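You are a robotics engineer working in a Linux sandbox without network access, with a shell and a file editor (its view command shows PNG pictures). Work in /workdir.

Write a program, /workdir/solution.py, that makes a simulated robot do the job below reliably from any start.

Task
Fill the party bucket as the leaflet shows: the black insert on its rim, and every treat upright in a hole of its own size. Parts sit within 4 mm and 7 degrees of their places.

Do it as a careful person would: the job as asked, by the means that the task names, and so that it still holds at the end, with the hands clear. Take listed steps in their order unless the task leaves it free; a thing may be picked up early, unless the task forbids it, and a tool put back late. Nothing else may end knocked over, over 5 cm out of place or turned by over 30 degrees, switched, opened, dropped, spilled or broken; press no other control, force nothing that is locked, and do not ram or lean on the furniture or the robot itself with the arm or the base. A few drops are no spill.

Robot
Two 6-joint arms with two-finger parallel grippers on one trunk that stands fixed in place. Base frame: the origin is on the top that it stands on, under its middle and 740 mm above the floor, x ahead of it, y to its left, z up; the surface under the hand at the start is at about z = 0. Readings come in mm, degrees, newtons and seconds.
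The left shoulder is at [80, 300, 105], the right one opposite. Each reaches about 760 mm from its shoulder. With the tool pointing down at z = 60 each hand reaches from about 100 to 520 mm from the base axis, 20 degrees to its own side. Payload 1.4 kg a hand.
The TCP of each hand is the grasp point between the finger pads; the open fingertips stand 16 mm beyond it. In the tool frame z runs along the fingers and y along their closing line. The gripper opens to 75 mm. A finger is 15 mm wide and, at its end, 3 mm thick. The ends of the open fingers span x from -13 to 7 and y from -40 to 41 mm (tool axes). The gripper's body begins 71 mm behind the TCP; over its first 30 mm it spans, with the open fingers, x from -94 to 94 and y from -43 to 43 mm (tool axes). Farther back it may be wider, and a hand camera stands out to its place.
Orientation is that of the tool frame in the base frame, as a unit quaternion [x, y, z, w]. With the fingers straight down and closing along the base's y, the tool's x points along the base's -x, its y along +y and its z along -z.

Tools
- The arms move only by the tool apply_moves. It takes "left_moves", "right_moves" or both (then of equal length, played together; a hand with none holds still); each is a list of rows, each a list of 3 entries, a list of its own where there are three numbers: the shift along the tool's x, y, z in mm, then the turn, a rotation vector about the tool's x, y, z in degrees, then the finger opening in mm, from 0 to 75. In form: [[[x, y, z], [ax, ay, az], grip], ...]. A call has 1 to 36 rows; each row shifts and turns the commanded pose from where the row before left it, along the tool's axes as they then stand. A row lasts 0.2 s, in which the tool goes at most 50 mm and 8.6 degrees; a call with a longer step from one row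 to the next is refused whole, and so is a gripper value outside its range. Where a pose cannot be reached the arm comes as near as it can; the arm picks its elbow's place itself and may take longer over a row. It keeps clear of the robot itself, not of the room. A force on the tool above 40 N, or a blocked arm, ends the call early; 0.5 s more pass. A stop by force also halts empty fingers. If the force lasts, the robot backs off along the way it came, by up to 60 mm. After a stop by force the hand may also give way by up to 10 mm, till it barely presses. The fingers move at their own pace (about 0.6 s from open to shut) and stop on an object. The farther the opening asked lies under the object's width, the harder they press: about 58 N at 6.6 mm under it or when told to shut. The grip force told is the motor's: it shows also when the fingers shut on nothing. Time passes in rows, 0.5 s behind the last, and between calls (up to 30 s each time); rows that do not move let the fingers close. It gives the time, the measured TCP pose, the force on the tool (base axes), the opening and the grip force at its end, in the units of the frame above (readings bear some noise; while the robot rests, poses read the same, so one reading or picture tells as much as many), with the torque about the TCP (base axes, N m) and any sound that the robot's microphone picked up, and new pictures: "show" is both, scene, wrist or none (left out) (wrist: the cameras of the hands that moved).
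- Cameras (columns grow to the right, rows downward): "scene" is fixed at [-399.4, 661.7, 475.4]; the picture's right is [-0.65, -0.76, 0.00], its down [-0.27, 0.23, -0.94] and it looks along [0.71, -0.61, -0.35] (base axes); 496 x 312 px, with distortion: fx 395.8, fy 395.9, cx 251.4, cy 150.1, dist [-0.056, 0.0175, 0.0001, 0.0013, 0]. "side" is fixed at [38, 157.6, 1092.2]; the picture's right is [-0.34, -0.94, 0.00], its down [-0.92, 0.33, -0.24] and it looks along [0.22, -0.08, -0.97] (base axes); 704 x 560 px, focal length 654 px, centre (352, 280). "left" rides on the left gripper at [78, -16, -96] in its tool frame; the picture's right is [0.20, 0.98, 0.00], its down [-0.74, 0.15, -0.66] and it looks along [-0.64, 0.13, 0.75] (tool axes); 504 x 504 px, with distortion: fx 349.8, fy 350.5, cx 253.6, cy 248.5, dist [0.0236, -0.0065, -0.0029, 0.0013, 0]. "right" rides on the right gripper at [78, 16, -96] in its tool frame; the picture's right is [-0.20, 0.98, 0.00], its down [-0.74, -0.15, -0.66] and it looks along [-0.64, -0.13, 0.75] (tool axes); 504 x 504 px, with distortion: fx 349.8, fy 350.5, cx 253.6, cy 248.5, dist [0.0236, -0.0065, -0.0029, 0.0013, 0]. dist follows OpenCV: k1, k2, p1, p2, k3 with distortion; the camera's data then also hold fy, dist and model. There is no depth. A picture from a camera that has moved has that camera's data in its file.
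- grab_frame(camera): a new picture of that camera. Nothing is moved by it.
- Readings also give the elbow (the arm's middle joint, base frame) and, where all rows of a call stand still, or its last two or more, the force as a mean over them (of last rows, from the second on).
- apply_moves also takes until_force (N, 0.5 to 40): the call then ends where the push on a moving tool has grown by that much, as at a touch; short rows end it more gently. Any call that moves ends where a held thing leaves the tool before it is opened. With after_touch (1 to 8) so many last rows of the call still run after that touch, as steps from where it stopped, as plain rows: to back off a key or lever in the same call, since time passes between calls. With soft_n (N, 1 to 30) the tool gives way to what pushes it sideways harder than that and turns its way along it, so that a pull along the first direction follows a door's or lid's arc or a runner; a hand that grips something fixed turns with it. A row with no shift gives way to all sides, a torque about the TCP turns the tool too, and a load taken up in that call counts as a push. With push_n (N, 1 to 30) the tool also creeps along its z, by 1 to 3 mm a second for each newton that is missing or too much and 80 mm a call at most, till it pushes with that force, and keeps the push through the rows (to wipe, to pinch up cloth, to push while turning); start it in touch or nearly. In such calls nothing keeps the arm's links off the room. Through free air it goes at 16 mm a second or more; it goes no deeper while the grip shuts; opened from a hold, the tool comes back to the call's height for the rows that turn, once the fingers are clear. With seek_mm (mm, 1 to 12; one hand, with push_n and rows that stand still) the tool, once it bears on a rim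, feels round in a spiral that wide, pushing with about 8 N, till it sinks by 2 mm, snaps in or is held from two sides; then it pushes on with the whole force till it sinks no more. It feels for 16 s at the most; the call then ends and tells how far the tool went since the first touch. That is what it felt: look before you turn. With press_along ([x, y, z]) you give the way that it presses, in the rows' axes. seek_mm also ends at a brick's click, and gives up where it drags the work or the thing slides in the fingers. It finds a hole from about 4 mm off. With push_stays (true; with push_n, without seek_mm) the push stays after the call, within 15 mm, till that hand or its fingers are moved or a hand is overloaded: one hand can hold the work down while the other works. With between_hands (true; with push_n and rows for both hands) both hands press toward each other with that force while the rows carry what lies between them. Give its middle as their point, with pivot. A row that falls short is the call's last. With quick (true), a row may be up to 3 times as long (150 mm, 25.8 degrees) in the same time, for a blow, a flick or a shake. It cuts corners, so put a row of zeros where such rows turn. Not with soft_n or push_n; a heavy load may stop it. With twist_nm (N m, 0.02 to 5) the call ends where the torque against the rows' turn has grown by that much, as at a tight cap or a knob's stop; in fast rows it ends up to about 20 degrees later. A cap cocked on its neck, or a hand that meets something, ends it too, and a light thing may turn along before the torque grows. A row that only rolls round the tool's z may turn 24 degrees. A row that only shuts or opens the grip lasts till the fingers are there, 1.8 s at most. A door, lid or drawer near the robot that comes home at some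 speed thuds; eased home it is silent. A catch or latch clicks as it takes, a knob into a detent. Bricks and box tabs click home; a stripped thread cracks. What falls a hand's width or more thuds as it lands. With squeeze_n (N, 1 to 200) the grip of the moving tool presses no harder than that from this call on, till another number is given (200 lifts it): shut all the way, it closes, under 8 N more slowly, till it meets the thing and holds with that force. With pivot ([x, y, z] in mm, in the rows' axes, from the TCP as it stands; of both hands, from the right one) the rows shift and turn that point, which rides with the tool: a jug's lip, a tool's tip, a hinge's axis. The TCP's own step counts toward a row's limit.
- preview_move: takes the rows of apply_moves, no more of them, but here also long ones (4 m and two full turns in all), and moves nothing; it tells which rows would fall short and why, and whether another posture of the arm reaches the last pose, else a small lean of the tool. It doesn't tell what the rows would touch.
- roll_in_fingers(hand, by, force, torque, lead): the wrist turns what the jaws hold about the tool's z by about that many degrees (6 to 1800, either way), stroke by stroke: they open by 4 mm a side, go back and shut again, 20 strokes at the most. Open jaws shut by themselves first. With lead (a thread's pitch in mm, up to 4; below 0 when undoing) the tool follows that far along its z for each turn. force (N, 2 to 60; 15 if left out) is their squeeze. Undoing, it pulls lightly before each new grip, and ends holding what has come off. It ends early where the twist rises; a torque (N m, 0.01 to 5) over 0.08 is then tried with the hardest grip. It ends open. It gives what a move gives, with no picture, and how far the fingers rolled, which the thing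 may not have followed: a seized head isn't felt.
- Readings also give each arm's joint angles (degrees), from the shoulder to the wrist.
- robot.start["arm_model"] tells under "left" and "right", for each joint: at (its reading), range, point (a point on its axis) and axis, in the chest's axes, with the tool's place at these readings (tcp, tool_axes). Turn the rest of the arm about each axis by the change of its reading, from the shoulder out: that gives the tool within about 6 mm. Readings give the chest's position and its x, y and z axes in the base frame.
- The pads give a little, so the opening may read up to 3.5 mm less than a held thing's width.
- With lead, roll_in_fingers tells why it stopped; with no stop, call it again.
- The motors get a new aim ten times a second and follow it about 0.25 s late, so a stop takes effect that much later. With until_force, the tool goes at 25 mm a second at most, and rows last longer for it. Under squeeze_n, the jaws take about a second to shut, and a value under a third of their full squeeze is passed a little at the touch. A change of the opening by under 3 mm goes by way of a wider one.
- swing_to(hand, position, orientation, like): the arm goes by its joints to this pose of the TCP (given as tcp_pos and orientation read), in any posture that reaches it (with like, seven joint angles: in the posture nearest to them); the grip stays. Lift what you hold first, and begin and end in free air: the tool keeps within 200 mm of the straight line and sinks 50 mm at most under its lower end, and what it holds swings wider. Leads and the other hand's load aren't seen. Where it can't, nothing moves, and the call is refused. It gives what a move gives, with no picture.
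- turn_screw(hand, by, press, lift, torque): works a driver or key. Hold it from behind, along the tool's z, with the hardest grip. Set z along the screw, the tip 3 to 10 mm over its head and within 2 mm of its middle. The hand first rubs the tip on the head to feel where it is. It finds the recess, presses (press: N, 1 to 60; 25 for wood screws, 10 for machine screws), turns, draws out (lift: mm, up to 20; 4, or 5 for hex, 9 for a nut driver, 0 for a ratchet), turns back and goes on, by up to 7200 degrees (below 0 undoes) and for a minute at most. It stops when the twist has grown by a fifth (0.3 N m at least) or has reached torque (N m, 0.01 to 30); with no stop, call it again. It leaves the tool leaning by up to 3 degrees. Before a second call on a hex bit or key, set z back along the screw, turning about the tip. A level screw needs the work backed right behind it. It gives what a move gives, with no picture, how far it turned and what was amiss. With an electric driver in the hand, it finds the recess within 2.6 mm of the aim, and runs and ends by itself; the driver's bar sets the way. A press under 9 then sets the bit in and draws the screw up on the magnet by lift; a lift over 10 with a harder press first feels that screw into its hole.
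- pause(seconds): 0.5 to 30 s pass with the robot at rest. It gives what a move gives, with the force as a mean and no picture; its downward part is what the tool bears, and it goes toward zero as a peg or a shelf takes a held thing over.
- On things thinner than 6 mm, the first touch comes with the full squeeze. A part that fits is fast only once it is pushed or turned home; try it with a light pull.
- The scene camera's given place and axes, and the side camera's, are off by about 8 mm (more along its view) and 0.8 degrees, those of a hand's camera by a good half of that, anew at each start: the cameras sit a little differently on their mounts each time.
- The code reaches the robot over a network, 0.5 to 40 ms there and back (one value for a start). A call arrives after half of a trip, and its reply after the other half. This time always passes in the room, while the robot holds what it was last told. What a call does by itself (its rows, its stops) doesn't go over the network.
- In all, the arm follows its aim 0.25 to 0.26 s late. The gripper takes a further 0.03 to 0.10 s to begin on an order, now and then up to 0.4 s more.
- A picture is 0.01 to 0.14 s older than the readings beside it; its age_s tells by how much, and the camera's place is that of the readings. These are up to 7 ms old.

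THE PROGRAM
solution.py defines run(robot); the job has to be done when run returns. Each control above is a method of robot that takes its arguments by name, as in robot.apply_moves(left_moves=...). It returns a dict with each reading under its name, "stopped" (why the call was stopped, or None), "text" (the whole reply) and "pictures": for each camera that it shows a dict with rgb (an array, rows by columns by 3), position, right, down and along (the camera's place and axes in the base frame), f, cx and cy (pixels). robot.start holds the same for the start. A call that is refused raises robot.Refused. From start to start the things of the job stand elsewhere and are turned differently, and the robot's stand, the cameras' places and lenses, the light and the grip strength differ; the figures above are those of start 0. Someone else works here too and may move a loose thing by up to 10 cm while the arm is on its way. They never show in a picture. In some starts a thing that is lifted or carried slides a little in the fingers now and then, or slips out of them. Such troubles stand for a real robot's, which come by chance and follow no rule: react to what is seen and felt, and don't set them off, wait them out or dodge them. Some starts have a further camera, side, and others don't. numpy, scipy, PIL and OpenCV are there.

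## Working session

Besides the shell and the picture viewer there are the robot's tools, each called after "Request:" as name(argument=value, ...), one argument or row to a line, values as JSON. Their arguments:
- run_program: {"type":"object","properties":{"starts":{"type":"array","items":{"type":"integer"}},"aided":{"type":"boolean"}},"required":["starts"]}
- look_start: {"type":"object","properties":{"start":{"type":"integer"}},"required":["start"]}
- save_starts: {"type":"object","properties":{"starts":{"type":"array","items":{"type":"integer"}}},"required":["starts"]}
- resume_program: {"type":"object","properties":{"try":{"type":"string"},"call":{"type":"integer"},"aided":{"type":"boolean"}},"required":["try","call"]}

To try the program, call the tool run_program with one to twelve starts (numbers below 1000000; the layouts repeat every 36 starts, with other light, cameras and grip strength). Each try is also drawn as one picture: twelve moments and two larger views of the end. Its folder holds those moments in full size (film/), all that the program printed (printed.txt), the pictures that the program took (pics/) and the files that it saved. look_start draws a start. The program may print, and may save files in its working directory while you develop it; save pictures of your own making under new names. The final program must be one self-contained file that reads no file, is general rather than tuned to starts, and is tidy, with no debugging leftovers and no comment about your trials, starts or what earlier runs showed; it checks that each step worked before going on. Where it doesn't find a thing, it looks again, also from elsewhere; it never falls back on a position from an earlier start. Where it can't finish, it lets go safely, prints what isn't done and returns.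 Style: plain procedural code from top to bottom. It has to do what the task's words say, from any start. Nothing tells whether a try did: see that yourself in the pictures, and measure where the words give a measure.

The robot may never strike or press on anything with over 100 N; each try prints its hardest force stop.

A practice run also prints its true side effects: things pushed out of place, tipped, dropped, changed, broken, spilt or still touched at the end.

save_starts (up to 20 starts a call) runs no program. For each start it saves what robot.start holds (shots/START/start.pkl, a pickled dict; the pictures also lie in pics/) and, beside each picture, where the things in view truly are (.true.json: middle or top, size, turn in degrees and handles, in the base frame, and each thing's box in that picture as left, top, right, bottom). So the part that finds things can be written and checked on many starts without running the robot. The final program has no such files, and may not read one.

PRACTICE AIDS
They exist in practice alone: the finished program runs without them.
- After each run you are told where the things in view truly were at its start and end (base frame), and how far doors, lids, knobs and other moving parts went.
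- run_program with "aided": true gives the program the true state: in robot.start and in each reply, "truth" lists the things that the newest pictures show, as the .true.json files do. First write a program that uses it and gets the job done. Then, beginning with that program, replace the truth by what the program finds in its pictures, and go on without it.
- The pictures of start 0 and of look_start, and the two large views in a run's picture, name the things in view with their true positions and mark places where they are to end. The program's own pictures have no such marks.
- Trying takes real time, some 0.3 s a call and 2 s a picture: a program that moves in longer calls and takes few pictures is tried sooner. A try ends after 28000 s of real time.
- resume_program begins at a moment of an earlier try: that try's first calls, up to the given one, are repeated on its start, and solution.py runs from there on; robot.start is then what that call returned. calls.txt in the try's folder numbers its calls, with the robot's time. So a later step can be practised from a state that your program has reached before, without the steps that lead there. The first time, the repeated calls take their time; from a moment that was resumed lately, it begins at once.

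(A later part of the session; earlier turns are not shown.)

```bash
cd /workdir && cat src/c_filter.py src/d_search.py
```

```text
# ---------------------------------------------------------------- what is known

# The filter's state: for each arm its joint offsets (6), the shift of its base (3) and the shift and turn
# of its camera (6); for each thing a shift and a turn (6) from its nominal pose.
ARM_STATE = {"left": 0, "right": 15}
ARM_SPREAD = np.array([1, 1, 1, 3, 3, 3, 10, 10, 10, 3.2, 3.2, 5.5, 0.4, 0.4, 0.4])
# Spreads of a thing's pose along and about its own axes.
ON_TABLE = (40, 40, 0.2, 0.1, 0.1, 10)
IN_HOLE = (0.6, 0.6, 0.4, 1.3, 1.3, 0)
IN_FINGERS = (1.5, 0.4, 1.5, 1.5, 3, 1)
SLID = (3, 3, 6, 5, 5, 3)
LET_GO = (0.8, 0.8, 3, 2, 2, 0)
DRIFT = (0.1, 0.1, 0.02, 0.02, 0.02, 0.05)
WOBBLE = (0.1, 0.1, 0.05, 0.3, 0.3, 0)
CREEP = (0.3, 0.1, 0.5, 0.3, 0.8, 0.3)
NUDGED = (1.5, 1.5, 0, 0, 0, 1)
ROUGHNESS = {"bucket": 7, "block": 2, "lollipop": 3, "sweet tube": 2, "bubble tube": 2}  # how loosely a shape follows its thing


UNSEEN = SimpleNamespace(count=0, share=0.0, hole_count=0, holes=0.0)


class Trouble(Exception):
    """A step cannot be done; the text says why."""


def new_job(robot):
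    job = SimpleNamespace(robot=robot, tool={}, gap={}, grip={}, mount={}, looked={}, width={}, things=[],
                          last_seen=None, failed=Counter(), random=np.random.default_rng(0))
    take_readings(job, robot.start)
    for side in BASES:
        job.mount[side] = inv(job.tool[side]) @ camera_reading(robot.start["pictures"][side])
        job.looked[side] = arm_joints(side, job.tool[side])
        job.grip[side] = 75.0
        job.width[side] = max(400.0, abs(job.tool[side][1, 3]) + 70)
    for kind in ["bucket", "insert", "block"] + [kind for kind in TREATS for _ in range(4)]:
        at = 30 + 6 * len(job.things)
        job.things.append(SimpleNamespace(state=slice(at, at + 6), kind=kind, parent=None, nominal=None, hole=None, seen=UNSEEN))
    job.bucket, job.insert, job.block, *job.treats = job.things
    job.state = np.zeros(30 + 6 * len(job.things))
    job.covariance = np.diag(np.r_[ARM_SPREAD, ARM_SPREAD, np.zeros(6 * len(job.things))] ** 2)
    for k, treat in enumerate(job.treats):
        seat(job, treat, job.block, k % 4)
    return job


def take_readings(job, reply):
    for side in BASES:
        turn = np.degrees(Rotation.from_quat(reply[side + "_orientation"]).as_rotvec())
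        job.tool[side] = frame(reply[side + "_tcp_pos"], turn)
        job.gap[side] = reply[side + "_finger_gap"]
    return reply


def camera_reading(picture):
    axes = np.column_stack([picture["right"], picture["down"], picture["along"]])
    return frame(picture["position"], np.degrees(Rotation.from_matrix(axes).as_rotvec()))


def loosen(job, thing, spread, pivot=0.0):
    """Allow for a thing having moved by about the spread. It tilts about the pivot's height."""
    lever = np.diag(np.array(spread, float))
    lever[0, 4], lever[1, 3] = -pivot * np.radians(spread[4]), pivot * np.radians(spread[3])
    job.covariance[thing.state, thing.state] += lever @ lever.T


def assume(job, thing, parent, nominal, spread, pivot=0.0):
    """Start a thing's estimate afresh, on a parent: a thing, a side, or None for the table."""
    thing.parent, thing.nominal, thing.hole = parent, nominal, None
    job.state[thing.state] = job.covariance[thing.state] = job.covariance[:, thing.state] = 0
    loosen(job, thing, spread, pivot)


def holes_of(holder, kind):
    return (INSERT_HOLES if holder.kind == "insert" else BLOCK_HOLES)[kind]


def seat(job, treat, holder, number, spread=IN_HOLE):
    assume(job, treat, holder, holes_of(holder, treat.kind)[number], spread)
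    treat.hole = number


def root_of(thing):
    """The thing on the table or in a hand that carries this one."""
    return root_of(thing.parent) if isinstance(thing.parent, SimpleNamespace) else thing


def riders(job, thing):
    """A thing and all that rests on it."""
    return [thing] + [rider for other in job.things if other.parent is thing for rider in riders(job, other)]


def known(thing):
    return root_of(thing).nominal is not None


def tool_pose(job, side, state=None):
    """Where the tool truly is."""
    errors = (job.state if state is None else state)[..., ARM_STATE[side]:]
    return frame(errors[..., 6:9]) @ arm_frames(side, arm_joints(side, job.tool[side]) + errors[..., :6])[-1]


def joints_for(job, side, tool):
    """The joint readings at which the tool truly has this pose."""
    errors = job.state[ARM_STATE[side]:]
    return arm_joints(side, frame(-errors[6:9]) @ tool) - errors[:6]


def mount_pose(job, side, state=None):
    errors = (job.state if state is None else state)[..., ARM_STATE[side]:]
    return job.mount[side] @ frame(errors[..., 9:12], errors[..., 12:15])


def camera_pose(job, side, state=None):
    return tool_pose(job, side, state) @ mount_pose(job, side, state)


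def poses(job, state=None):
    """The pose of both tools, under their sides, and of each known thing, under its id."""
    state = job.state if state is None else state
    found = {side: tool_pose(job, side, state) for side in BASES}
    for thing in filter(known, job.things):
        errors = state[..., thing.state]
        parent = thing.parent if isinstance(thing.parent, str) else id(thing.parent)
        found[id(thing)] = found.get(parent, np.eye(4)) @ thing.nominal @ frame(errors[..., :3], errors[..., 3:])
    return found


def pose_of(job, thing):
    return poses(job)[id(thing)]


# ---------------------------------------------------------------- seeing

def develop(job, side, picture):
    """A hand camera's picture, ready for measuring."""
    job.tool[side] = camera_reading(picture) @ inv(job.mount[side])
    joints = arm_joints(side, job.tool[side])
    errors, turned = ARM_STATE[side] + np.arange(9), np.abs(joints - job.looked[side])
    play_and_sag = np.minimum(0.01 + turned, 0.1) + np.minimum(0.006 * turned, 0.25)
    job.covariance[errors, errors] += np.r_[play_and_sag, np.full(3, 4 * play_and_sag.mean())] ** 2
    job.looked[side] = joints
    rgb = cv2.GaussianBlur(picture["rgb"].astype(np.float32), (0, 0), 0.6)
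    shot = SimpleNamespace(side=side, lens=picture, rgb=rgb, logs=np.log(rgb + 12), hidden=np.zeros(rgb.shape[:2], np.uint8))
    for hand in BASES:
        for piece in gripper_pieces(hand, job.gap[hand])[:3 if hand == side else 4]:
            points = moved(inv(camera_pose(job, side)) @ tool_pose(job, hand), piece)
            if hand == side or points[:, 2].min() > 5:
                flat = points[:, :2] / np.maximum(points[:, 2:], 5) * picture["f"] + (picture["cx"], picture["cy"])
                cv2.fillConvexPoly(shot.hidden, cv2.convexHull(np.rint(flat).astype(np.int32)), 1)
    shot.soft = cv2.GaussianBlur(shot.logs, (0, 0), 2)
    shot.hidden = cv2.dilate(shot.hidden, np.ones((7, 7), np.uint8))
    return shot


def project(shot, points):
    """Pixels of points in the camera's frame; those far out of view land far outside the picture."""
    lens = shot.lens
    k1, k2, p1, p2, k3 = lens.get("dist", np.zeros(5))
    x, y = (np.clip(points[..., k] / np.maximum(points[..., 2], 1e-3), -1.2, 1.2) for k in range(2))
    square = x * x + y * y
    gain = 1 + square * (k1 + square * (k2 + square * k3))
    return np.stack([lens["cx"] + lens["f"] * (x * gain + 2 * p1 * x * y + p2 * (square + 2 * x * x)),
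                     lens["cy"] + lens.get("fy", lens["f"]) * (y * gain + 2 * p2 * x * y + p1 * (square + 2 * y * y))], -1)


def sample(image, pixels):
    """The image at a two-dimensional array of pixel positions."""
    if not pixels.size:
        return np.zeros(pixels.shape[:2] + image.shape[2:])
    return cv2.remap(image, pixels.astype(np.float32), None, cv2.INTER_LINEAR, borderMode=cv2.BORDER_REPLICATE)


def in_picture(shot, pixels):
    return ((pixels > 3) & (pixels < np.array(shot.hidden.shape[::-1]) - 4)).all(-1)


def rim_of(part, eye):
    """The closed line of a part's points that makes its outline for this eye, clockwise in the picture."""
    points = part.points
    if part.colour == "stick":
        return points[[0, -1]] * (0, 0, 1)
    if part.mouth is not None:
        sight = eye - points
        behind_lip = (sight[:, :2] * (part.mouth - points)[:, :2]).sum(1) > sight[:, 2] * CHAMFER
        points = np.where(behind_lip[:, None], part.mouth, points)
    ahead = points.mean(0) - eye
    right = np.cross(ahead, (0.01, 0.02, 1))
    sight = (points - eye) @ np.column_stack([right, np.cross(ahead, right) / norm(ahead), ahead])
    corners = cv2.convexHull((sight[:, :2] / np.maximum(sight[:, 2:], 1)).astype(np.float32), returnPoints=False)[:, 0]
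    return points[np.r_[corners, corners[0]]]


def along(line, spacing):
    """Evenly spread points on a line, and its direction at them."""
    run = np.r_[0, np.cumsum(norm(np.diff(line, axis=0), axis=1))]
    count = max(int(run[-1] / spacing), 10)
    at = (np.arange(count)[:, None] + (0.3, 0.5, 0.7)) * run[-1] / count
    points = np.stack([np.interp(at, run, line[:, k]) for k in range(3)], -1)
    return points[:, 1], points[:, 2] - points[:, 0]


def behind_cones(points, eye, cones):
    """For each point and cone, whether the cone lies between the point and the eye."""
    x, y, low_radius, low, high_radius, high = np.array(cones, float).T
    start, sight = points[:, None], (eye - points)[:, None] + 1e-6
    ends = np.sort([(low + 0.2 - start[..., 2]) / sight[..., 2], (high - 0.2 - start[..., 2]) / sight[..., 2]], axis=0)
    first, last = np.maximum(ends[0], 0), np.minimum(ends[1], 1)
    slope = (high_radius - low_radius) / (high - low)
    dx, dy, radius = start[..., 0] - x, start[..., 1] - y, low_radius - 0.1 + slope * (start[..., 2] - low)
    a = sight[..., 0] ** 2 + sight[..., 1] ** 2 - (slope * sight[..., 2]) ** 2
    b = dx * sight[..., 0] + dy * sight[..., 1] - radius * slope * sight[..., 2]
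    tries = np.array([first, last, np.clip(-b / a, first, last)])
    return (first < last) & ((a * tries + 2 * b) * tries + dx * dx + dy * dy < radius * radius).any(0)


def edges_of(shot, parts, pose, spacing):
    """Points on the outlines of parts, so many pixels apart, for a pose in the camera's frame."""
    eye = inv(pose)[:3, 3]
    spacing *= norm(eye - parts[0].points.mean(0)) / shot.lens["f"]
    lines = [(k, *along(rim_of(part, eye), spacing)) for k, part in enumerate(parts) if part.colour]
    owner = np.concatenate([np.full(len(points), k) for k, points, _ in lines])
    points, ways = (np.vstack([line[k] for line in lines]) for k in (1, 2))
    is_hole = np.array([part.mouth is not None for part in parts])[owner]
    lifted = np.where(is_hole[:, None], points * (1, 1, 0) + (0, 0, PLATE_TOP), points)
    solids = [k for k, part in enumerate(parts) if part.cone]
    cones = [parts[k].cone for k in solids]
    keys = np.array([COLOURS.get(part.colour, (0, 0, 0)) for part in parts], np.float32)
    colours = keys[owner]
    others = owner[:, None] != solids
    backed = behind_cones(3 * points - 2 * eye, eye, cones) & others & ~is_hole[:, None]
    alike = (colours[:, None] == keys[solids]).all(-1)
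    shown = ~(behind_cones(lifted, eye, cones) & others | backed & alike).any(1)
    shown &= backed.any(1) | (colours != COLOURS["trim"]).any(1)
    is_stick = np.array([part.colour == "stick" for part in parts])[owner]
    return only(SimpleNamespace(points=points, lifted=lifted, ways=ways, colours=colours, is_hole=is_hole, is_stick=is_stick), shown)


def only(edges, keep):
    return SimpleNamespace(**{name: values[keep] for name, values in vars(edges).items()})


def pixels_and_normals(shot, edges, pose):
    pixels = project(shot, moved(pose, edges.points))
    way = project(shot, moved(pose, edges.points + 0.1 * edges.ways)) - pixels
    return pixels, way[:, ::-1] * (1, -1) / (norm(way, axis=1, keepdims=True) + 1e-9)


def visible_edges(job, shot, thing, seen_as):
    """The outline of a thing, less what the hand and the other things hide. seen_as: poses in the camera's frame."""
    pose = seen_as[id(thing)]
    edges = edges_of(shot, SHAPES[thing.kind], pose, 4)
    pixels = project(shot, moved(pose, edges.points))
    edges = only(edges, in_picture(shot, pixels) & (sample(shot.hidden, pixels[None])[0] == 0))
    for other in filter(known, job.things):
        if other is not thing and len(edges.points):
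            back = inv(seen_as[id(other)])
            cones = [part.cone for part in SHAPES[other.kind] if part.cone]
            edges = only(edges, ~behind_cones(moved(back @ pose, edges.lifted), back[:3, 3], cones).any(1))
    return edges


def finger_edges(job, shot):
    line = FINGER_EDGE + (0, job.gap[shot.side] / 2, 0)
    points, ways = (np.vstack(pair) for pair in zip(along(line, 2), along(line[::-1] * (1, -1, 1), 2)))
    edges = SimpleNamespace(points=points, ways=ways, colours=np.tile(np.float32(COLOURS["dark"]), (len(points), 1)),
                            is_hole=np.zeros(len(points), bool), is_stick=np.zeros(len(points), bool))
    return only(edges, in_picture(shot, project(shot, moved(inv(mount_pose(job, shot.side)), points))))


def measure_stick(shot, pixels, normals, reach, radius):
    """Like measure, for points on the axis of a stick with this radius in pixels."""
    steps = np.arange(-2 * reach, 2 * reach + 1) / 2

    def strip(shifts):
        lines = [pixels[:, None] + (steps + shift)[:, None] * normals[:, None] + k * normals[:, None, ::-1] * (1, -1)
                 for shift in shifts for k in (-1.5, 0, 1.5)]
        return sum(sample(shot.logs, line) for line in lines) / len(lines)

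    middle, flank = strip(radius * np.array([-0.6, 0, 0.6])), radius + np.array([0.8, 1.8])
    ridge = np.sqrt(np.maximum(((middle - strip(flank)) * (middle - strip(-flank))).sum(-1), 0))
    peak = (np.sqrt(ridge) / (1 + 0.5 * (steps / reach) ** 2)).argmax(1)
    weights = ridge ** 4 * np.exp(-0.5 * ((steps - steps[peak, None]) / 1.5) ** 2) + 1e-12
    height = ridge[np.arange(len(peak)), peak]
    return (weights * steps).sum(1) / weights.sum(1), (height > 0.06) * np.minimum(height / (0.02 * reach), 1)


def measure(shot, edges, pose, reach):
    """How far outside each edge point, in pixels, the picture shows its edge, and how strongly, from 0 to 1."""
    pixels, normals = pixels_and_normals(shot, edges, pose)
    width = 2 + reach // 2
    steps = np.arange(-2 * reach - width - 4, 2 * reach + width + 5) / 2
    line = pixels[:, None] + steps[:, None] * normals[:, None]
    beside = [line + k * normals[:, None, ::-1] * (1, -1) for k in (-1, 0, 1)]
    logs, rgb = (sum(sample(image, where) for where in beside) / 3 for image in (shot.logs, shot.rgb))
    means = sliding_window_view(logs, width, axis=1).mean(-1)
    change = means[:, :-width - 1] - means[:, width + 1:]
    fall = np.where(edges.colours.any(1)[:, None], (change * edges.colours[:, None]).sum(-1), 0.7 * norm(change, axis=-1))
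    steps, slope = steps[width:-width], (rgb[:, :-2] - rgb[:, 2:])[:, width - 1:1 - width]
    peak = (np.sqrt(np.maximum(fall, 0)) * (np.abs(steps) <= reach) / (1 + 0.5 * (steps / reach) ** 2)).argmax(1)
    weights = (slope ** 2).sum(-1) ** 2 * np.exp(-0.5 * ((steps - steps[peak, None]) / 1.2) ** 2) + 1e-9
    fall = fall[np.arange(len(peak)), peak]
    strength = (fall > np.where(edges.is_hole, 0.04, 0.07)) * np.minimum(fall / (0.03 * reach), 1)
    offsets, stick = (weights * steps).sum(1) / weights.sum(1), edges.is_stick
    if stick.any():
        radius = STICK_RADIUS * shot.lens["f"] / norm(moved(pose, edges.points[stick]), axis=1).mean()
        offsets[stick], strength[stick] = measure_stick(shot, pixels[stick], normals[stick], reach + 1, radius)
    return offsets, strength


def fit(job, shot, things, reaches=(14, 9, 5, 3, 2, 2), start=None, holes=True):
    """Fit things to a picture and note with each how well it was seen. Gives the new estimate without adopting it."""
    size = len(job.state)
    state, nudges = job.state if start is None else start, np.vstack([np.zeros(size), 0.01 * np.eye(size)])
    small = frame(0.01 * np.eye(6, 3), 0.01 * np.eye(6, 3, -3))
    floor = np.diag(np.array([0.1, 0.1, 0.1, 0.08, 0.08, 0.08, 0.25]) ** 2)
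    outlines = {}
    for reach in reaches:
        found = poses(job, state + nudges)
        to_camera = inv(found[shot.side] @ mount_pose(job, shot.side, state + nudges))
        seen_as = {key: to_camera[0] @ pose[0] for key, pose in found.items()}
        information, pull = np.zeros((size, size)), np.zeros(size)
        for thing in things:
            fingers = thing.kind == "fingers"
            stack = to_camera @ found[shot.side if fingers else id(thing)]
            if reach > 5 or id(thing) not in outlines:
                outlines[id(thing)] = finger_edges(job, shot) if fingers else visible_edges(job, shot, thing, seen_as)
            edges = only(outlines[id(thing)], holes | ~outlines[id(thing)].is_hole)
            thing.seen = UNSEEN
            if len(edges.points) < 8:
                continue
            blur = 2 if thing.kind == "bucket" else 0  # its gloss softens its outline
            offsets, strength = measure(shot, edges, stack[0], reach + blur)
            good = (strength > 0) & (np.abs(offsets) < 1.3 + blur)
            rim, holes_seen = good[~edges.is_hole], good[edges.is_hole]
            thing.seen = SimpleNamespace(count=len(good), share=rim.sum() / max(len(rim), 1),
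                                         hole_count=len(holes_seen), holes=holes_seen.sum() / max(len(holes_seen), 1))
            # The thing's own pose in this picture, with the width of its edges as a seventh unknown ...
            pixels, normals = pixels_and_normals(shot, edges, stack[0])
            slopes = ((project(shot, moved(stack[0] @ small, edges.points)) - pixels) * normals).sum(-1) / 0.01
            slopes = np.vstack([slopes, ~edges.is_stick])
            weighted = slopes * strength / (1 + (2 * offsets / (reach + blur)) ** 2) ** 2 / (0.35 * (reach + blur)) ** 2
            soften = inv(np.eye(7) + weighted @ slopes.T @ floor * ROUGHNESS.get(thing.kind, 1) ** 2)
            # ... and how that pose depends on the state.
            change = inv(stack[0]) @ stack[1:]
            link = np.column_stack([change[:, :3, 3], turn_of(change), np.zeros(size)]) / 0.01
            information += link @ soften @ weighted @ slopes.T @ link.T
            pull += link @ soften @ weighted @ offsets
        gain = inv(np.eye(size) + information @ job.covariance)
        force = gain @ (pull + information @ (state - job.state))
        state = job.state + job.covariance @ force
    covariance = job.covariance @ gain
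    return SimpleNamespace(state=state, covariance=(covariance + covariance.T) / 2,
                           surprise=float(np.sqrt(abs(force @ job.covariance @ force))))


def adopt(job, result):
    job.state, job.covariance = result.state, result.covariance


# ---------------------------------------------------------------- searching a picture

FAR = (30, 30, 20, 14, 9, 5, 3)  # how far from its guess, in pixels, an edge is looked for in each round
CELL, TILE = 5, 20  # the search grid's step in mm, and the cells that share one outline


def contrast(shot, to_camera, kind, pose, shifts=np.zeros((1, 3))):
    """How well the picture shows such a thing at the pose moved by each shift, from -1 to 1."""
    pose = to_camera @ pose
    if pose[2, 3] < 60 or norm(pose[:2, 3]) > pose[2, 3] + 100:
        return np.zeros(len(shifts))
    edges = edges_of(shot, [part for part in SHAPES[kind] if part.mouth is None], pose, 10)
    edges = only(edges, edges.colours.any(1))
    step = pixels_and_normals(shot, edges, pose)[1] * (5 if kind in TREATS else 11) * shot.lens["f"] / norm(pose[:3, 3])
    pixels = project(shot, moved(pose, edges.points) + (shifts @ to_camera[:3, :3].T)[:, None])
    fall = ((sample(shot.soft, pixels - step) - sample(shot.soft, pixels + step)) * edges.colours).sum(-1)
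    shown = in_picture(shot, pixels) & (sample(shot.hidden, pixels) == 0)
    return (np.clip(fall / 0.3, -1, 1) * shown).sum(1) / max(len(edges.points), 1)


def contrast_map(shot, to_camera, kind, pose, corner, tiles):
    """The contrast over a square grid of places on the table, indexed by x and y."""
    steps = CELL * (np.arange(TILE) - TILE // 2)
    shifts = np.stack(np.meshgrid(steps, steps, [0], indexing="ij"), -1).reshape(-1, 3)
    middles = CELL * (TILE * np.arange(tiles) + TILE // 2)
    return np.block([[contrast(shot, to_camera, kind, frame((corner[0] + x, corner[1] + y, 0)) @ pose, shifts).reshape(TILE, TILE)
                      for y in middles] for x in middles])


def best_places(scores, turns, corner, count):
    """The best distinct poses, with their scores, from one map for each of the turns."""
    scores, places = np.array(scores), []
    for _ in range(count):
        k, i, j = np.unravel_index(scores.argmax(), scores.shape)
        places.append((scores[k, i, j], frame((corner[0] + CELL * i, corner[1] + CELL * j, 0)) @ turns[k]))
        scores[apart(turns[k], turns)[1] < 14, max(i - 5, 0):i + 6, max(j - 5, 0):j + 6] = -1
    return places


def guesses(job, shot, thing, centre, tiles):
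    """Where the bucket, the insert or the block may stand near the centre, the likeliest first."""
    to_camera, corner = inv(camera_pose(job, shot.side)), np.asarray(centre)[:2] - CELL * TILE * tiles / 2
    if thing is job.block:
        treats = riders(job, thing)[1:]
        maps = {kind: np.pad(contrast_map(shot, to_camera, kind, frame((0, 0, BLOCK_FLOOR)), corner, tiles), 30)
                for kind in {treat.kind for treat in treats}}
        turns, size = spin(np.arange(0, 360, 3.0)), TILE * tiles
        scores = np.zeros((len(turns), size, size))
        for treat in treats:
            for k, (i, j) in enumerate(np.rint((turns @ treat.nominal)[:, :2, 3] / CELL).astype(int) + 30):
                scores[k] += maps[treat.kind][i:i + size, j:j + size] / len(treats)
        places = [((score + contrast(shot, to_camera, "block", pose)[0]) / 2, pose)
                  for score, pose in best_places(scores, turns, corner, 40)]
    else:
        parts = [(thing.kind, np.eye(4))]
        if job.insert.parent is thing:
            parts.append(("insert", job.insert.nominal))
        scores = np.mean([contrast_map(shot, to_camera, kind, pose, corner, tiles) for kind, pose in parts], axis=0)
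        places = best_places([scores], spin([0.0]), corner, 3)
    return [pose for score, pose in sorted(places, key=lambda place: -place[0])[:3] if score > 0.15]


def best_turn(job, shot, state):
    """The turn of the insert at which its holes, and the treats in them, agree best with the picture."""
    to_camera, pose = inv(camera_pose(job, shot.side, state)), poses(job, state)[id(job.insert)]
    treats = riders(job, job.insert)[1:]
    turns, scores = np.arange(0, 360 if treats else 90, 2.0), []
    for turned in pose @ spin(turns):
        edges = edges_of(shot, SHAPES["insert"], to_camera @ turned, 4)
        edges = only(edges, edges.is_hole)
        pixels, normals = pixels_and_normals(shot, edges, to_camera @ turned)
        inside, outside = sample(shot.logs, np.stack([pixels - 2.5 * normals, pixels + 2.5 * normals]))
        shown = in_picture(shot, pixels) & (sample(shot.hidden, pixels[None])[0] == 0)
        score = (np.clip((outside - inside).mean(1) / 0.2, -1, 1) * shown).mean()
        scores.append(score + sum(contrast(shot, to_camera, treat.kind, turned @ treat.nominal)[0] for treat in treats) / 4)
    return turns[np.argmax(scores)]


def snapshot(job):
    return job.state.copy(), job.covariance.copy(), [dict(vars(thing)) for thing in job.things]


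def restore(job, saved):
    job.state, job.covariance = saved[0].copy(), saved[1].copy()
    for thing, fields in zip(job.things, saved[2]):
        vars(thing).update(fields)


def agrees(things, least=80):
    """Whether the latest fit showed the things, taken together, where it put them."""
    counts, shares = np.array([(thing.seen.count, thing.seen.share) for thing in things]).T
    holes = [thing.seen.holes for thing in things if thing.kind == "insert" and thing.seen.hole_count > 40]
    enough = 0.4 if things[0].kind in TREATS else 0.55
    return counts.sum() > least and counts @ shares > enough * counts.sum() and min(holes, default=1) > 0.4


def locate(job, shot, thing, centre, tiles):
    """Search a picture for the bucket, the insert or the block, and keep what is found."""
    saved, things = snapshot(job), riders(job, thing)
    for guess in guesses(job, shot, thing, centre, tiles):
        assume(job, thing, None, guess, ON_TABLE)
        rough = [each for each in things if each.kind not in TREATS or thing is job.block]
        start = fit(job, shot, rough, FAR, holes=False).state
        if job.insert in things:
            place = poses(job, start)[id(thing)]
            turn = turn_of(place) * (0, 0, 1) + (0, 0, best_turn(job, shot, start))
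            assume(job, thing, None, frame(place[:3, 3] * (1, 1, 0), turn), ON_TABLE)
            start[thing.state] = 0
        result = fit(job, shot, things, start=start)
        if agrees(things) and result.surprise < 8:
            adopt(job, result)
            across = moved(pose_of(job, thing), SHAPES[thing.kind][0].points)[:, 1]
            job.width = {"left": max(job.width["left"], across.max()), "right": max(job.width["right"], -across.min())}
            return True
        restore(job, saved)
    return False


def observe(job, shot):
    """Improve the estimate by a picture, leaving out what doesn't agree with it."""
    roots = [thing for thing in filter(known, job.things) if thing is root_of(thing)]
    for thing in filter(known, job.things):
        if thing.parent in ("left", "right"):
            loosen(job, thing, CREEP, GRIP_HEIGHT[thing.kind])
        else:
            loosen(job, thing, WOBBLE if thing.kind in TREATS else DRIFT)
    while roots:
        result = fit(job, shot, [rider for root in roots for rider in riders(job, root)])
        in_view = [root for root in roots if any(rider.seen.count for rider in riders(job, root))]
        roots = [root for root in in_view if agrees(riders(job, root), 20)]
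        if roots == in_view:
            adopt(job, result)
            return
```

```bash
cd /workdir && cat src/e_motion.py src/f_look.py
```

```text
# ---------------------------------------------------------------- keeping clear

CLUTTER_HEIGHT = 78  # between its steps a hand keeps above this, and so above things that aren't part of the job
TRAVEL_MARGIN = 12
CARRY_HEIGHT = CLUTTER_HEIGHT + 14
REST = {side: frame(base + (230, 0, 370)) @ leaning(60) for side, base in BASES.items()}


def other_side(side):
    return "right" if side == "left" else "left"


def held_by(job, side):
    return next((thing for thing in job.things if thing.parent == side), None)


def arm_solids(side, tool):
    joints = [pose[:3, 3] for pose in arm_frames(side, arm_joints(side, tool))[1:5]]
    middles = [np.linspace(start, end, 4) for start, end in zip(joints[:2], joints[1:3])]
    middles += [joints[3:], moved(tool, np.array([[-44, 0, -85], [-15, 0, -25], [60, 0, -100]]))]
    return [(frame(middle), (0, 0, 65, -65, 65, 65)) for middle in np.vstack(middles)]


def obstacles(job, side, without=(), other_tool=None):
    """(pose, solid) for all that a hand has to keep clear of: things, the robot, and walls where none are ruled out."""
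    found, other = poses(job), other_side(side)
    things = [thing for thing in filter(known, job.things) if thing.parent != side and thing not in without]
    solids = [(found[id(thing)], solid) for thing in things for solid in SOLIDS[thing.kind]]
    solids += [(np.eye(4), (0, 0, 55, 0, 1000, 0))] + [(frame(base), (0, 0, 60, 0, 170, 0)) for base in BASES.values()]
    solids += [(frame((0, y, 0)), (2000, 0, 200, -1000, 2000, 0)) for y in (job.width["left"] + 200, -job.width["right"] - 200)]
    return solids + arm_solids(other, found[other] if other_tool is None else other_tool)


def floor_at(height):
    return np.eye(4), (2000, 2000, 0, -1000, height, 0)


def clutter(job):
    tallest = BUCKET_HEIGHT + (80 if job.insert.parent is job.bucket else 5)
    return floor_at(CLUTTER_HEIGHT if known(job.bucket) else tallest)


def hand_points(job, side):
    """Points over a hand and what it holds, in the tool frame."""
    points, thing = gripper_pieces(side, job.gap[side]), held_by(job, side)
    if thing is not None:
        for _, _, radius, low, high, _ in SOLIDS[thing.kind]:
            rings = [circle(radius, z, count=6 + int(radius / 3)) for z in np.linspace(low, high, 2 + int((high - low) / 20))]
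            points.append(moved(inv(hold_of(job, thing)), np.vstack(rings)))
    return np.vstack(points)


def hold_of(job, thing):
    """The pose of the tool in the frame of the thing that it holds."""
    found = poses(job)
    return inv(found[id(thing)]) @ found[thing.parent]


def clearance(tools, points, obstacle):
    """For each tool pose, the least distance from its points to the obstacle."""
    pose, (half_x, half_y, radius, low, high, rounding) = obstacle
    local = moved((inv(pose) @ tools).astype(np.float32), points.astype(np.float32))
    x, y = np.maximum(np.abs(local[..., 0]) - float(half_x), 0), np.maximum(np.abs(local[..., 1]) - float(half_y), 0)
    out = np.sqrt(x * x + y * y) - float(radius - rounding)
    up = np.abs(local[..., 2] - float(low + high) / 2) - float((high - low) / 2 - rounding)
    outside = np.sqrt(np.maximum(out, 0) ** 2 + np.maximum(up, 0) ** 2)
    return (outside + np.minimum(np.maximum(out, up), 0)).min(-1, initial=1e3) - rounding


def least_clearance(tools, points, solids):
    return np.min([clearance(tools, points, solid) for solid in solids], axis=0)


def arm_room(job, side, tools):
    """How far the joints stay from their limits, the elbow from the walls and the forearm from the bucket."""
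    joints = joints_for(job, side, tools)
    room = np.minimum(joints - JOINT_RANGE[0], JOINT_RANGE[1] - joints).min(-1)
    forearm = arm_frames(side, joints)[2]
    room = np.minimum(room, job.width[side] - 60 - forearm[..., 1, 3] * np.sign(BASES[side][1]))
    if known(job.bucket):
        top = BUCKET_HEIGHT + (80 if job.insert.parent is job.bucket else 0)
        axis = np.linspace((60, 0, 60), JOINTS[3][0], 4)
        room = np.minimum(room, clearance(forearm, axis, (pose_of(job, job.bucket), (0, 0, 75, 0, top, 0))) - 40)
    return room


def plan_way(job, side, goal):
    """Poses that lead freely to the goal: the shortest way through random stops."""
    ends = np.array([tool_pose(job, side), goal])
    points, solids = hand_points(job, side), obstacles(job, side) + [clutter(job)]
    at_ends = np.array([clearance(ends, points, solid) for solid in solids])
    least_room = min(3, arm_room(job, side, ends).min() - 1)
    farthest = max(*ends[:, 0, 3], pose_of(job, job.bucket)[0, 3] + 90 if known(job.bucket) else 0) + 25

    def free(tools):
        fine = (arm_room(job, side, tools) > least_room) & (tools[:, 0, 3] < farthest)
        from_ends = norm(tools[:, None, :3, 3] - ends[:, :3, 3], axis=-1)
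        for k in np.argsort(at_ends.min(1)):
            if fine.any():
                margin = np.minimum((at_ends[k] + 0.15 * from_ends[fine] - 1).min(1), TRAVEL_MARGIN)
                fine[fine] = clearance(tools[fine], points, solids[k]) > margin
        return fine

    def free_line(start, end):
        return free(sweep(side, start, end, 14, 7)).all()

    start, end = arm_joints(side, ends)
    if free_line(start, end):
        return [goal]
    for spread in (1.0, 1.5, 2.0):
        count, random = 600, job.random
        shares = np.clip(random.uniform(-0.25, 1.25, (count, 1)), 0, 1)
        stops = start + shares * (end - start) + random.normal((0, -5, -3, 0, 0, 0), (8, 12, 12, 12, 5, 5), (count, 6)) * random.uniform(0.1, spread, (count, 1))
        nodes = np.vstack([start, end, stops[free(arm_frames(side, stops)[-1])][:int(60 * spread)]])
        tools = arm_frames(side, nodes)[-1]
        distance, angle = apart(tools[:, None], tools[None])
        length = distance + 2 * angle
        queue, reached = [(0.0, 0.0, [0])], set()
        while queue:
            _, cost, way = heapq.heappop(queue)
            if way[-1] in reached or len(way) > 1 and not free_line(*nodes[way[-2:]]):
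                continue
            if way[-1] == 1:
                return list(tools[way[1:]])
            reached.add(way[-1])
            for k in set(range(len(nodes))) - reached:
                further = cost + length[way[-1], k] + 60
                heapq.heappush(queue, (further + 1.3 * length[k, 1] + 60 * (k != 1), further, way + [k]))
    raise Trouble(f"no free way for the {side} hand")


# ---------------------------------------------------------------- moving

STILL = ((0, 0, 0), (0, 0, 0))


def play(job, side, rows, **options):
    """Play rows of a shift and a turn at the hand's present grip, in as many calls as they need."""
    rows = [[np.asarray(shift, float).tolist(), np.asarray(turn, float).tolist(), float(job.grip[side])] for shift, turn in rows]
    for first in range(0, len(rows), 36):
        reply = take_readings(job, job.robot.apply_moves(**{side + "_moves": rows[first:first + 36]}, **options))
        thing = held_by(job, side)
        if thing is not None and job.gap[side] < 2:
            forget(job, thing)
            raise Trouble(f"the {thing.kind} has left the fingers")
        if reply["stopped"]:
            raise Trouble(f"the {side} hand was stopped: {reply['stopped']}")
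    return reply


def forget(job, thing):
    """Count a thing as lost, and note where it was last."""
    job.last_seen = pose_of(job, thing)[:3, 3]
    assume(job, thing, None, None, np.zeros(6))


def set_grip(job, side, opening, **options):
    if opening != job.grip[side]:
        job.grip[side] = opening
        play(job, side, [STILL] * 3, **options)


def go(job, side, goal, step=30):
    """Move directly to the goal. The step from the measured pose is commanded, so a steady sag does no harm."""
    way = sweep(side, arm_joints(side, job.tool[side]), joints_for(job, side, goal), step, 6)
    steps = inv(way[:-1]) @ way[1:]
    play(job, side, list(zip(steps[:, :3, 3], turn_of(steps))))
    if apart(tool_pose(job, side), goal)[0] > 25:
        raise Trouble(f"the {side} hand fell short of its goal")


def settle(job, side, goal, point, tolerance):
    """Go to the goal and correct what friction leaves over, till a point of the tool is there within the tolerance."""
    for _ in range(6):
        go(job, side, goal, 8)
        miss = (tool_pose(job, side) - goal)[:3] @ np.r_[point, 1]
        if norm(miss * (1, 1, 0.4)) < tolerance:
            return


def travel(job, side, goal):
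    for stop in plan_way(job, side, goal):
        go(job, side, stop)


def rise(job, side, height, step=15):
    """Lift a hand straight up, as far as the arm allows."""
    tools = raised(tool_pose(job, side), np.linspace(0, height, 21))
    room = arm_room(job, side, tools)
    go(job, side, tools[max(np.cumprod(room > min(2, room[0] - 1)).sum() - 1, 0)], step)


def rest(job, side):
    if apart(tool_pose(job, side), REST[side])[0] > 40:
        travel(job, side, REST[side])


def take_shot(job, side):
    return develop(job, side, play(job, side, [STILL], show="wrist")["pictures"][side])


def go_to_view(job, side, point, distance, variety=0.0):
    """Take a hand to where its camera best sees the point from about this distance, past its own fingers."""
    joints = job.random.uniform((-80, -38, 60, 35, -45, -100), (80, 40, 150, 82, 45, 100), (40000, 6))
    tools = arm_frames(side, joints)[-1]
    eyes = (tools @ job.mount[side])[:, :3, 3]
    far = norm(point - eyes, axis=1)
    sight = (point - eyes) / far[:, None]
    aside = norm(sight - tools[:, :3, :3] @ np.array([-0.37, 0.1 if side == "left" else -0.1, 0.92]), axis=1)
    cost = (60 * aside ** 2 + np.abs(np.degrees(np.arccos(-sight[:, 2])) - 42) / 15 + 3 * np.abs(far / distance - 1)
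            + norm(joints - arm_joints(side, job.tool[side]), axis=1) / 200 + variety * job.random.uniform(0, 1, len(far)))
    if held_by(job, other_side(side)) is not None:  # look across the other camera's line of sight
        cost += 5 * (sight @ (camera_pose(job, other_side(side))[:3, 2] * (1, 1, 0))) ** 2
    best = np.flatnonzero((aside < 0.4) & (tools[:, 0, 3] > 120) & (tools[:, 0, 3] < 400) & (tools[:, 2, 3] > CARRY_HEIGHT))
    best = best[arm_room(job, side, tools[best]) > 6]
    best = best[np.argsort(cost[best])[:600]]
    best = best[least_clearance(tools[best], hand_points(job, side), obstacles(job, side) + [clutter(job)]) > 20]
    found = poses(job)
    for thing, height in itertools.product(filter(known, job.things), (0, 25)):
        _, _, radius, low, high, _ = SOLIDS[thing.kind][0]
        ends = moved(inv(found[id(thing)]), np.vstack([point + (0, 0, height), eyes[best]]))
        cost[best] += behind_cones(ends[1:], ends[0], [(0, 0, radius + 3, low, radius + 3, high)])[:, 0]
    if len(best):
        travel(job, side, tools[best[cost[best].argmin()]])
    return len(best) > 0


# ---------------------------------------------------------------- looking

# Spots on the table to look at, each with its hand, till everything is found.
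SURVEY = [(side, x, y * np.sign(base[1])) for x, y in [(290, 130), (290, 370), (290, -100), (190, 150), (220, 450), (390, 250)]
          for side, base in BASES.items()]


def support(job, shots, thing, reaches):
    """Fit a thing to the pictures. Gives how many points of its outline they show, and how many they should."""
    shown = count = 0
    for shot in shots:
        adopt(job, fit(job, shot, [thing], reaches))
        shown, count = shown + thing.seen.count * thing.seen.share, count + thing.seen.count
    return shown, count


def refit_held(job, shots, thing):
    """Find out whether a thing has slid in the fingers, and how."""
    side, nominal, saved = thing.parent, inv(hold_of(job, thing)), snapshot(job)
    shown, count = support(job, shots, thing, (3, 2))
    restore(job, saved)
    if shown > 0.8 * count or count < 50:
        return
    results = [(1.15 * shown + 8, saved)]
    for angle in (0, -8, 8, -16, 16, -25, 25, -35, 35):
        assume(job, thing, side, frame(GRIP_POINT, (0, angle, 0)) @ frame(-GRIP_POINT) @ nominal, SLID, GRIP_HEIGHT[thing.kind])
        results.append((support(job, shots, thing, FAR + (2, 2))[0] - abs(angle) / 5, snapshot(job)))
        restore(job, saved)
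    restore(job, max(results, key=lambda result: result[0])[1])


def look(job, thing, *sides):
    """Take pictures with these hands and make sure by them of where a thing is. Gives the pictures."""
    shots, root = [take_shot(job, side) for side in sides], root_of(thing)
    in_place = root.parent is not None
    for shot in shots:
        observe(job, shot)
        in_place |= agrees(riders(job, root), 60)
    if not in_place:
        before = pose_of(job, root)
        if not any(locate(job, shot, root, before[:3, 3], 3) for shot in shots):
            forget(job, root)
            raise Trouble(f"the {root.kind} isn't where it was")
        if apart(before, pose_of(job, root))[0] > 12:
            raise Trouble(f"the {root.kind} has been moved")
    return shots


def is_missing(job, shots, treat):
    """Whether the pictures show the place of a treat, and no treat there."""
    saved = snapshot(job)
    shown, count = support(job, shots, treat, (5, 3, 2))
    restore(job, saved)
    return count > 25 and shown < 0.35 * count


def search(job):
    """Look round until the bucket, the insert and the block are found."""
    spots = SURVEY * 2
    if job.last_seen is not None:
        x, y, _ = job.last_seen
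        spots = [(side, x, y) for side in sorted(BASES, key=lambda side: abs(BASES[side][1] - y))] * 2 + spots
    for count, (side, x, y) in enumerate(spots):
        if held_by(job, side) is not None:
            continue
        if held_by(job, other_side(side)) is None:
            rest(job, other_side(side))
        if not go_to_view(job, side, np.array([x, y, 50.0]), 350, count / 6):
            continue
        shot = take_shot(job, side)
        observe(job, shot)
        for thing in (job.block, job.bucket, job.insert):
            if not known(thing) and thing is root_of(thing):
                locate(job, shot, thing, (x, y), 5)
        if all(map(known, (job.block, job.bucket, job.insert))):
            return
    raise Trouble("not all of the bucket, the insert and the block were found")
```

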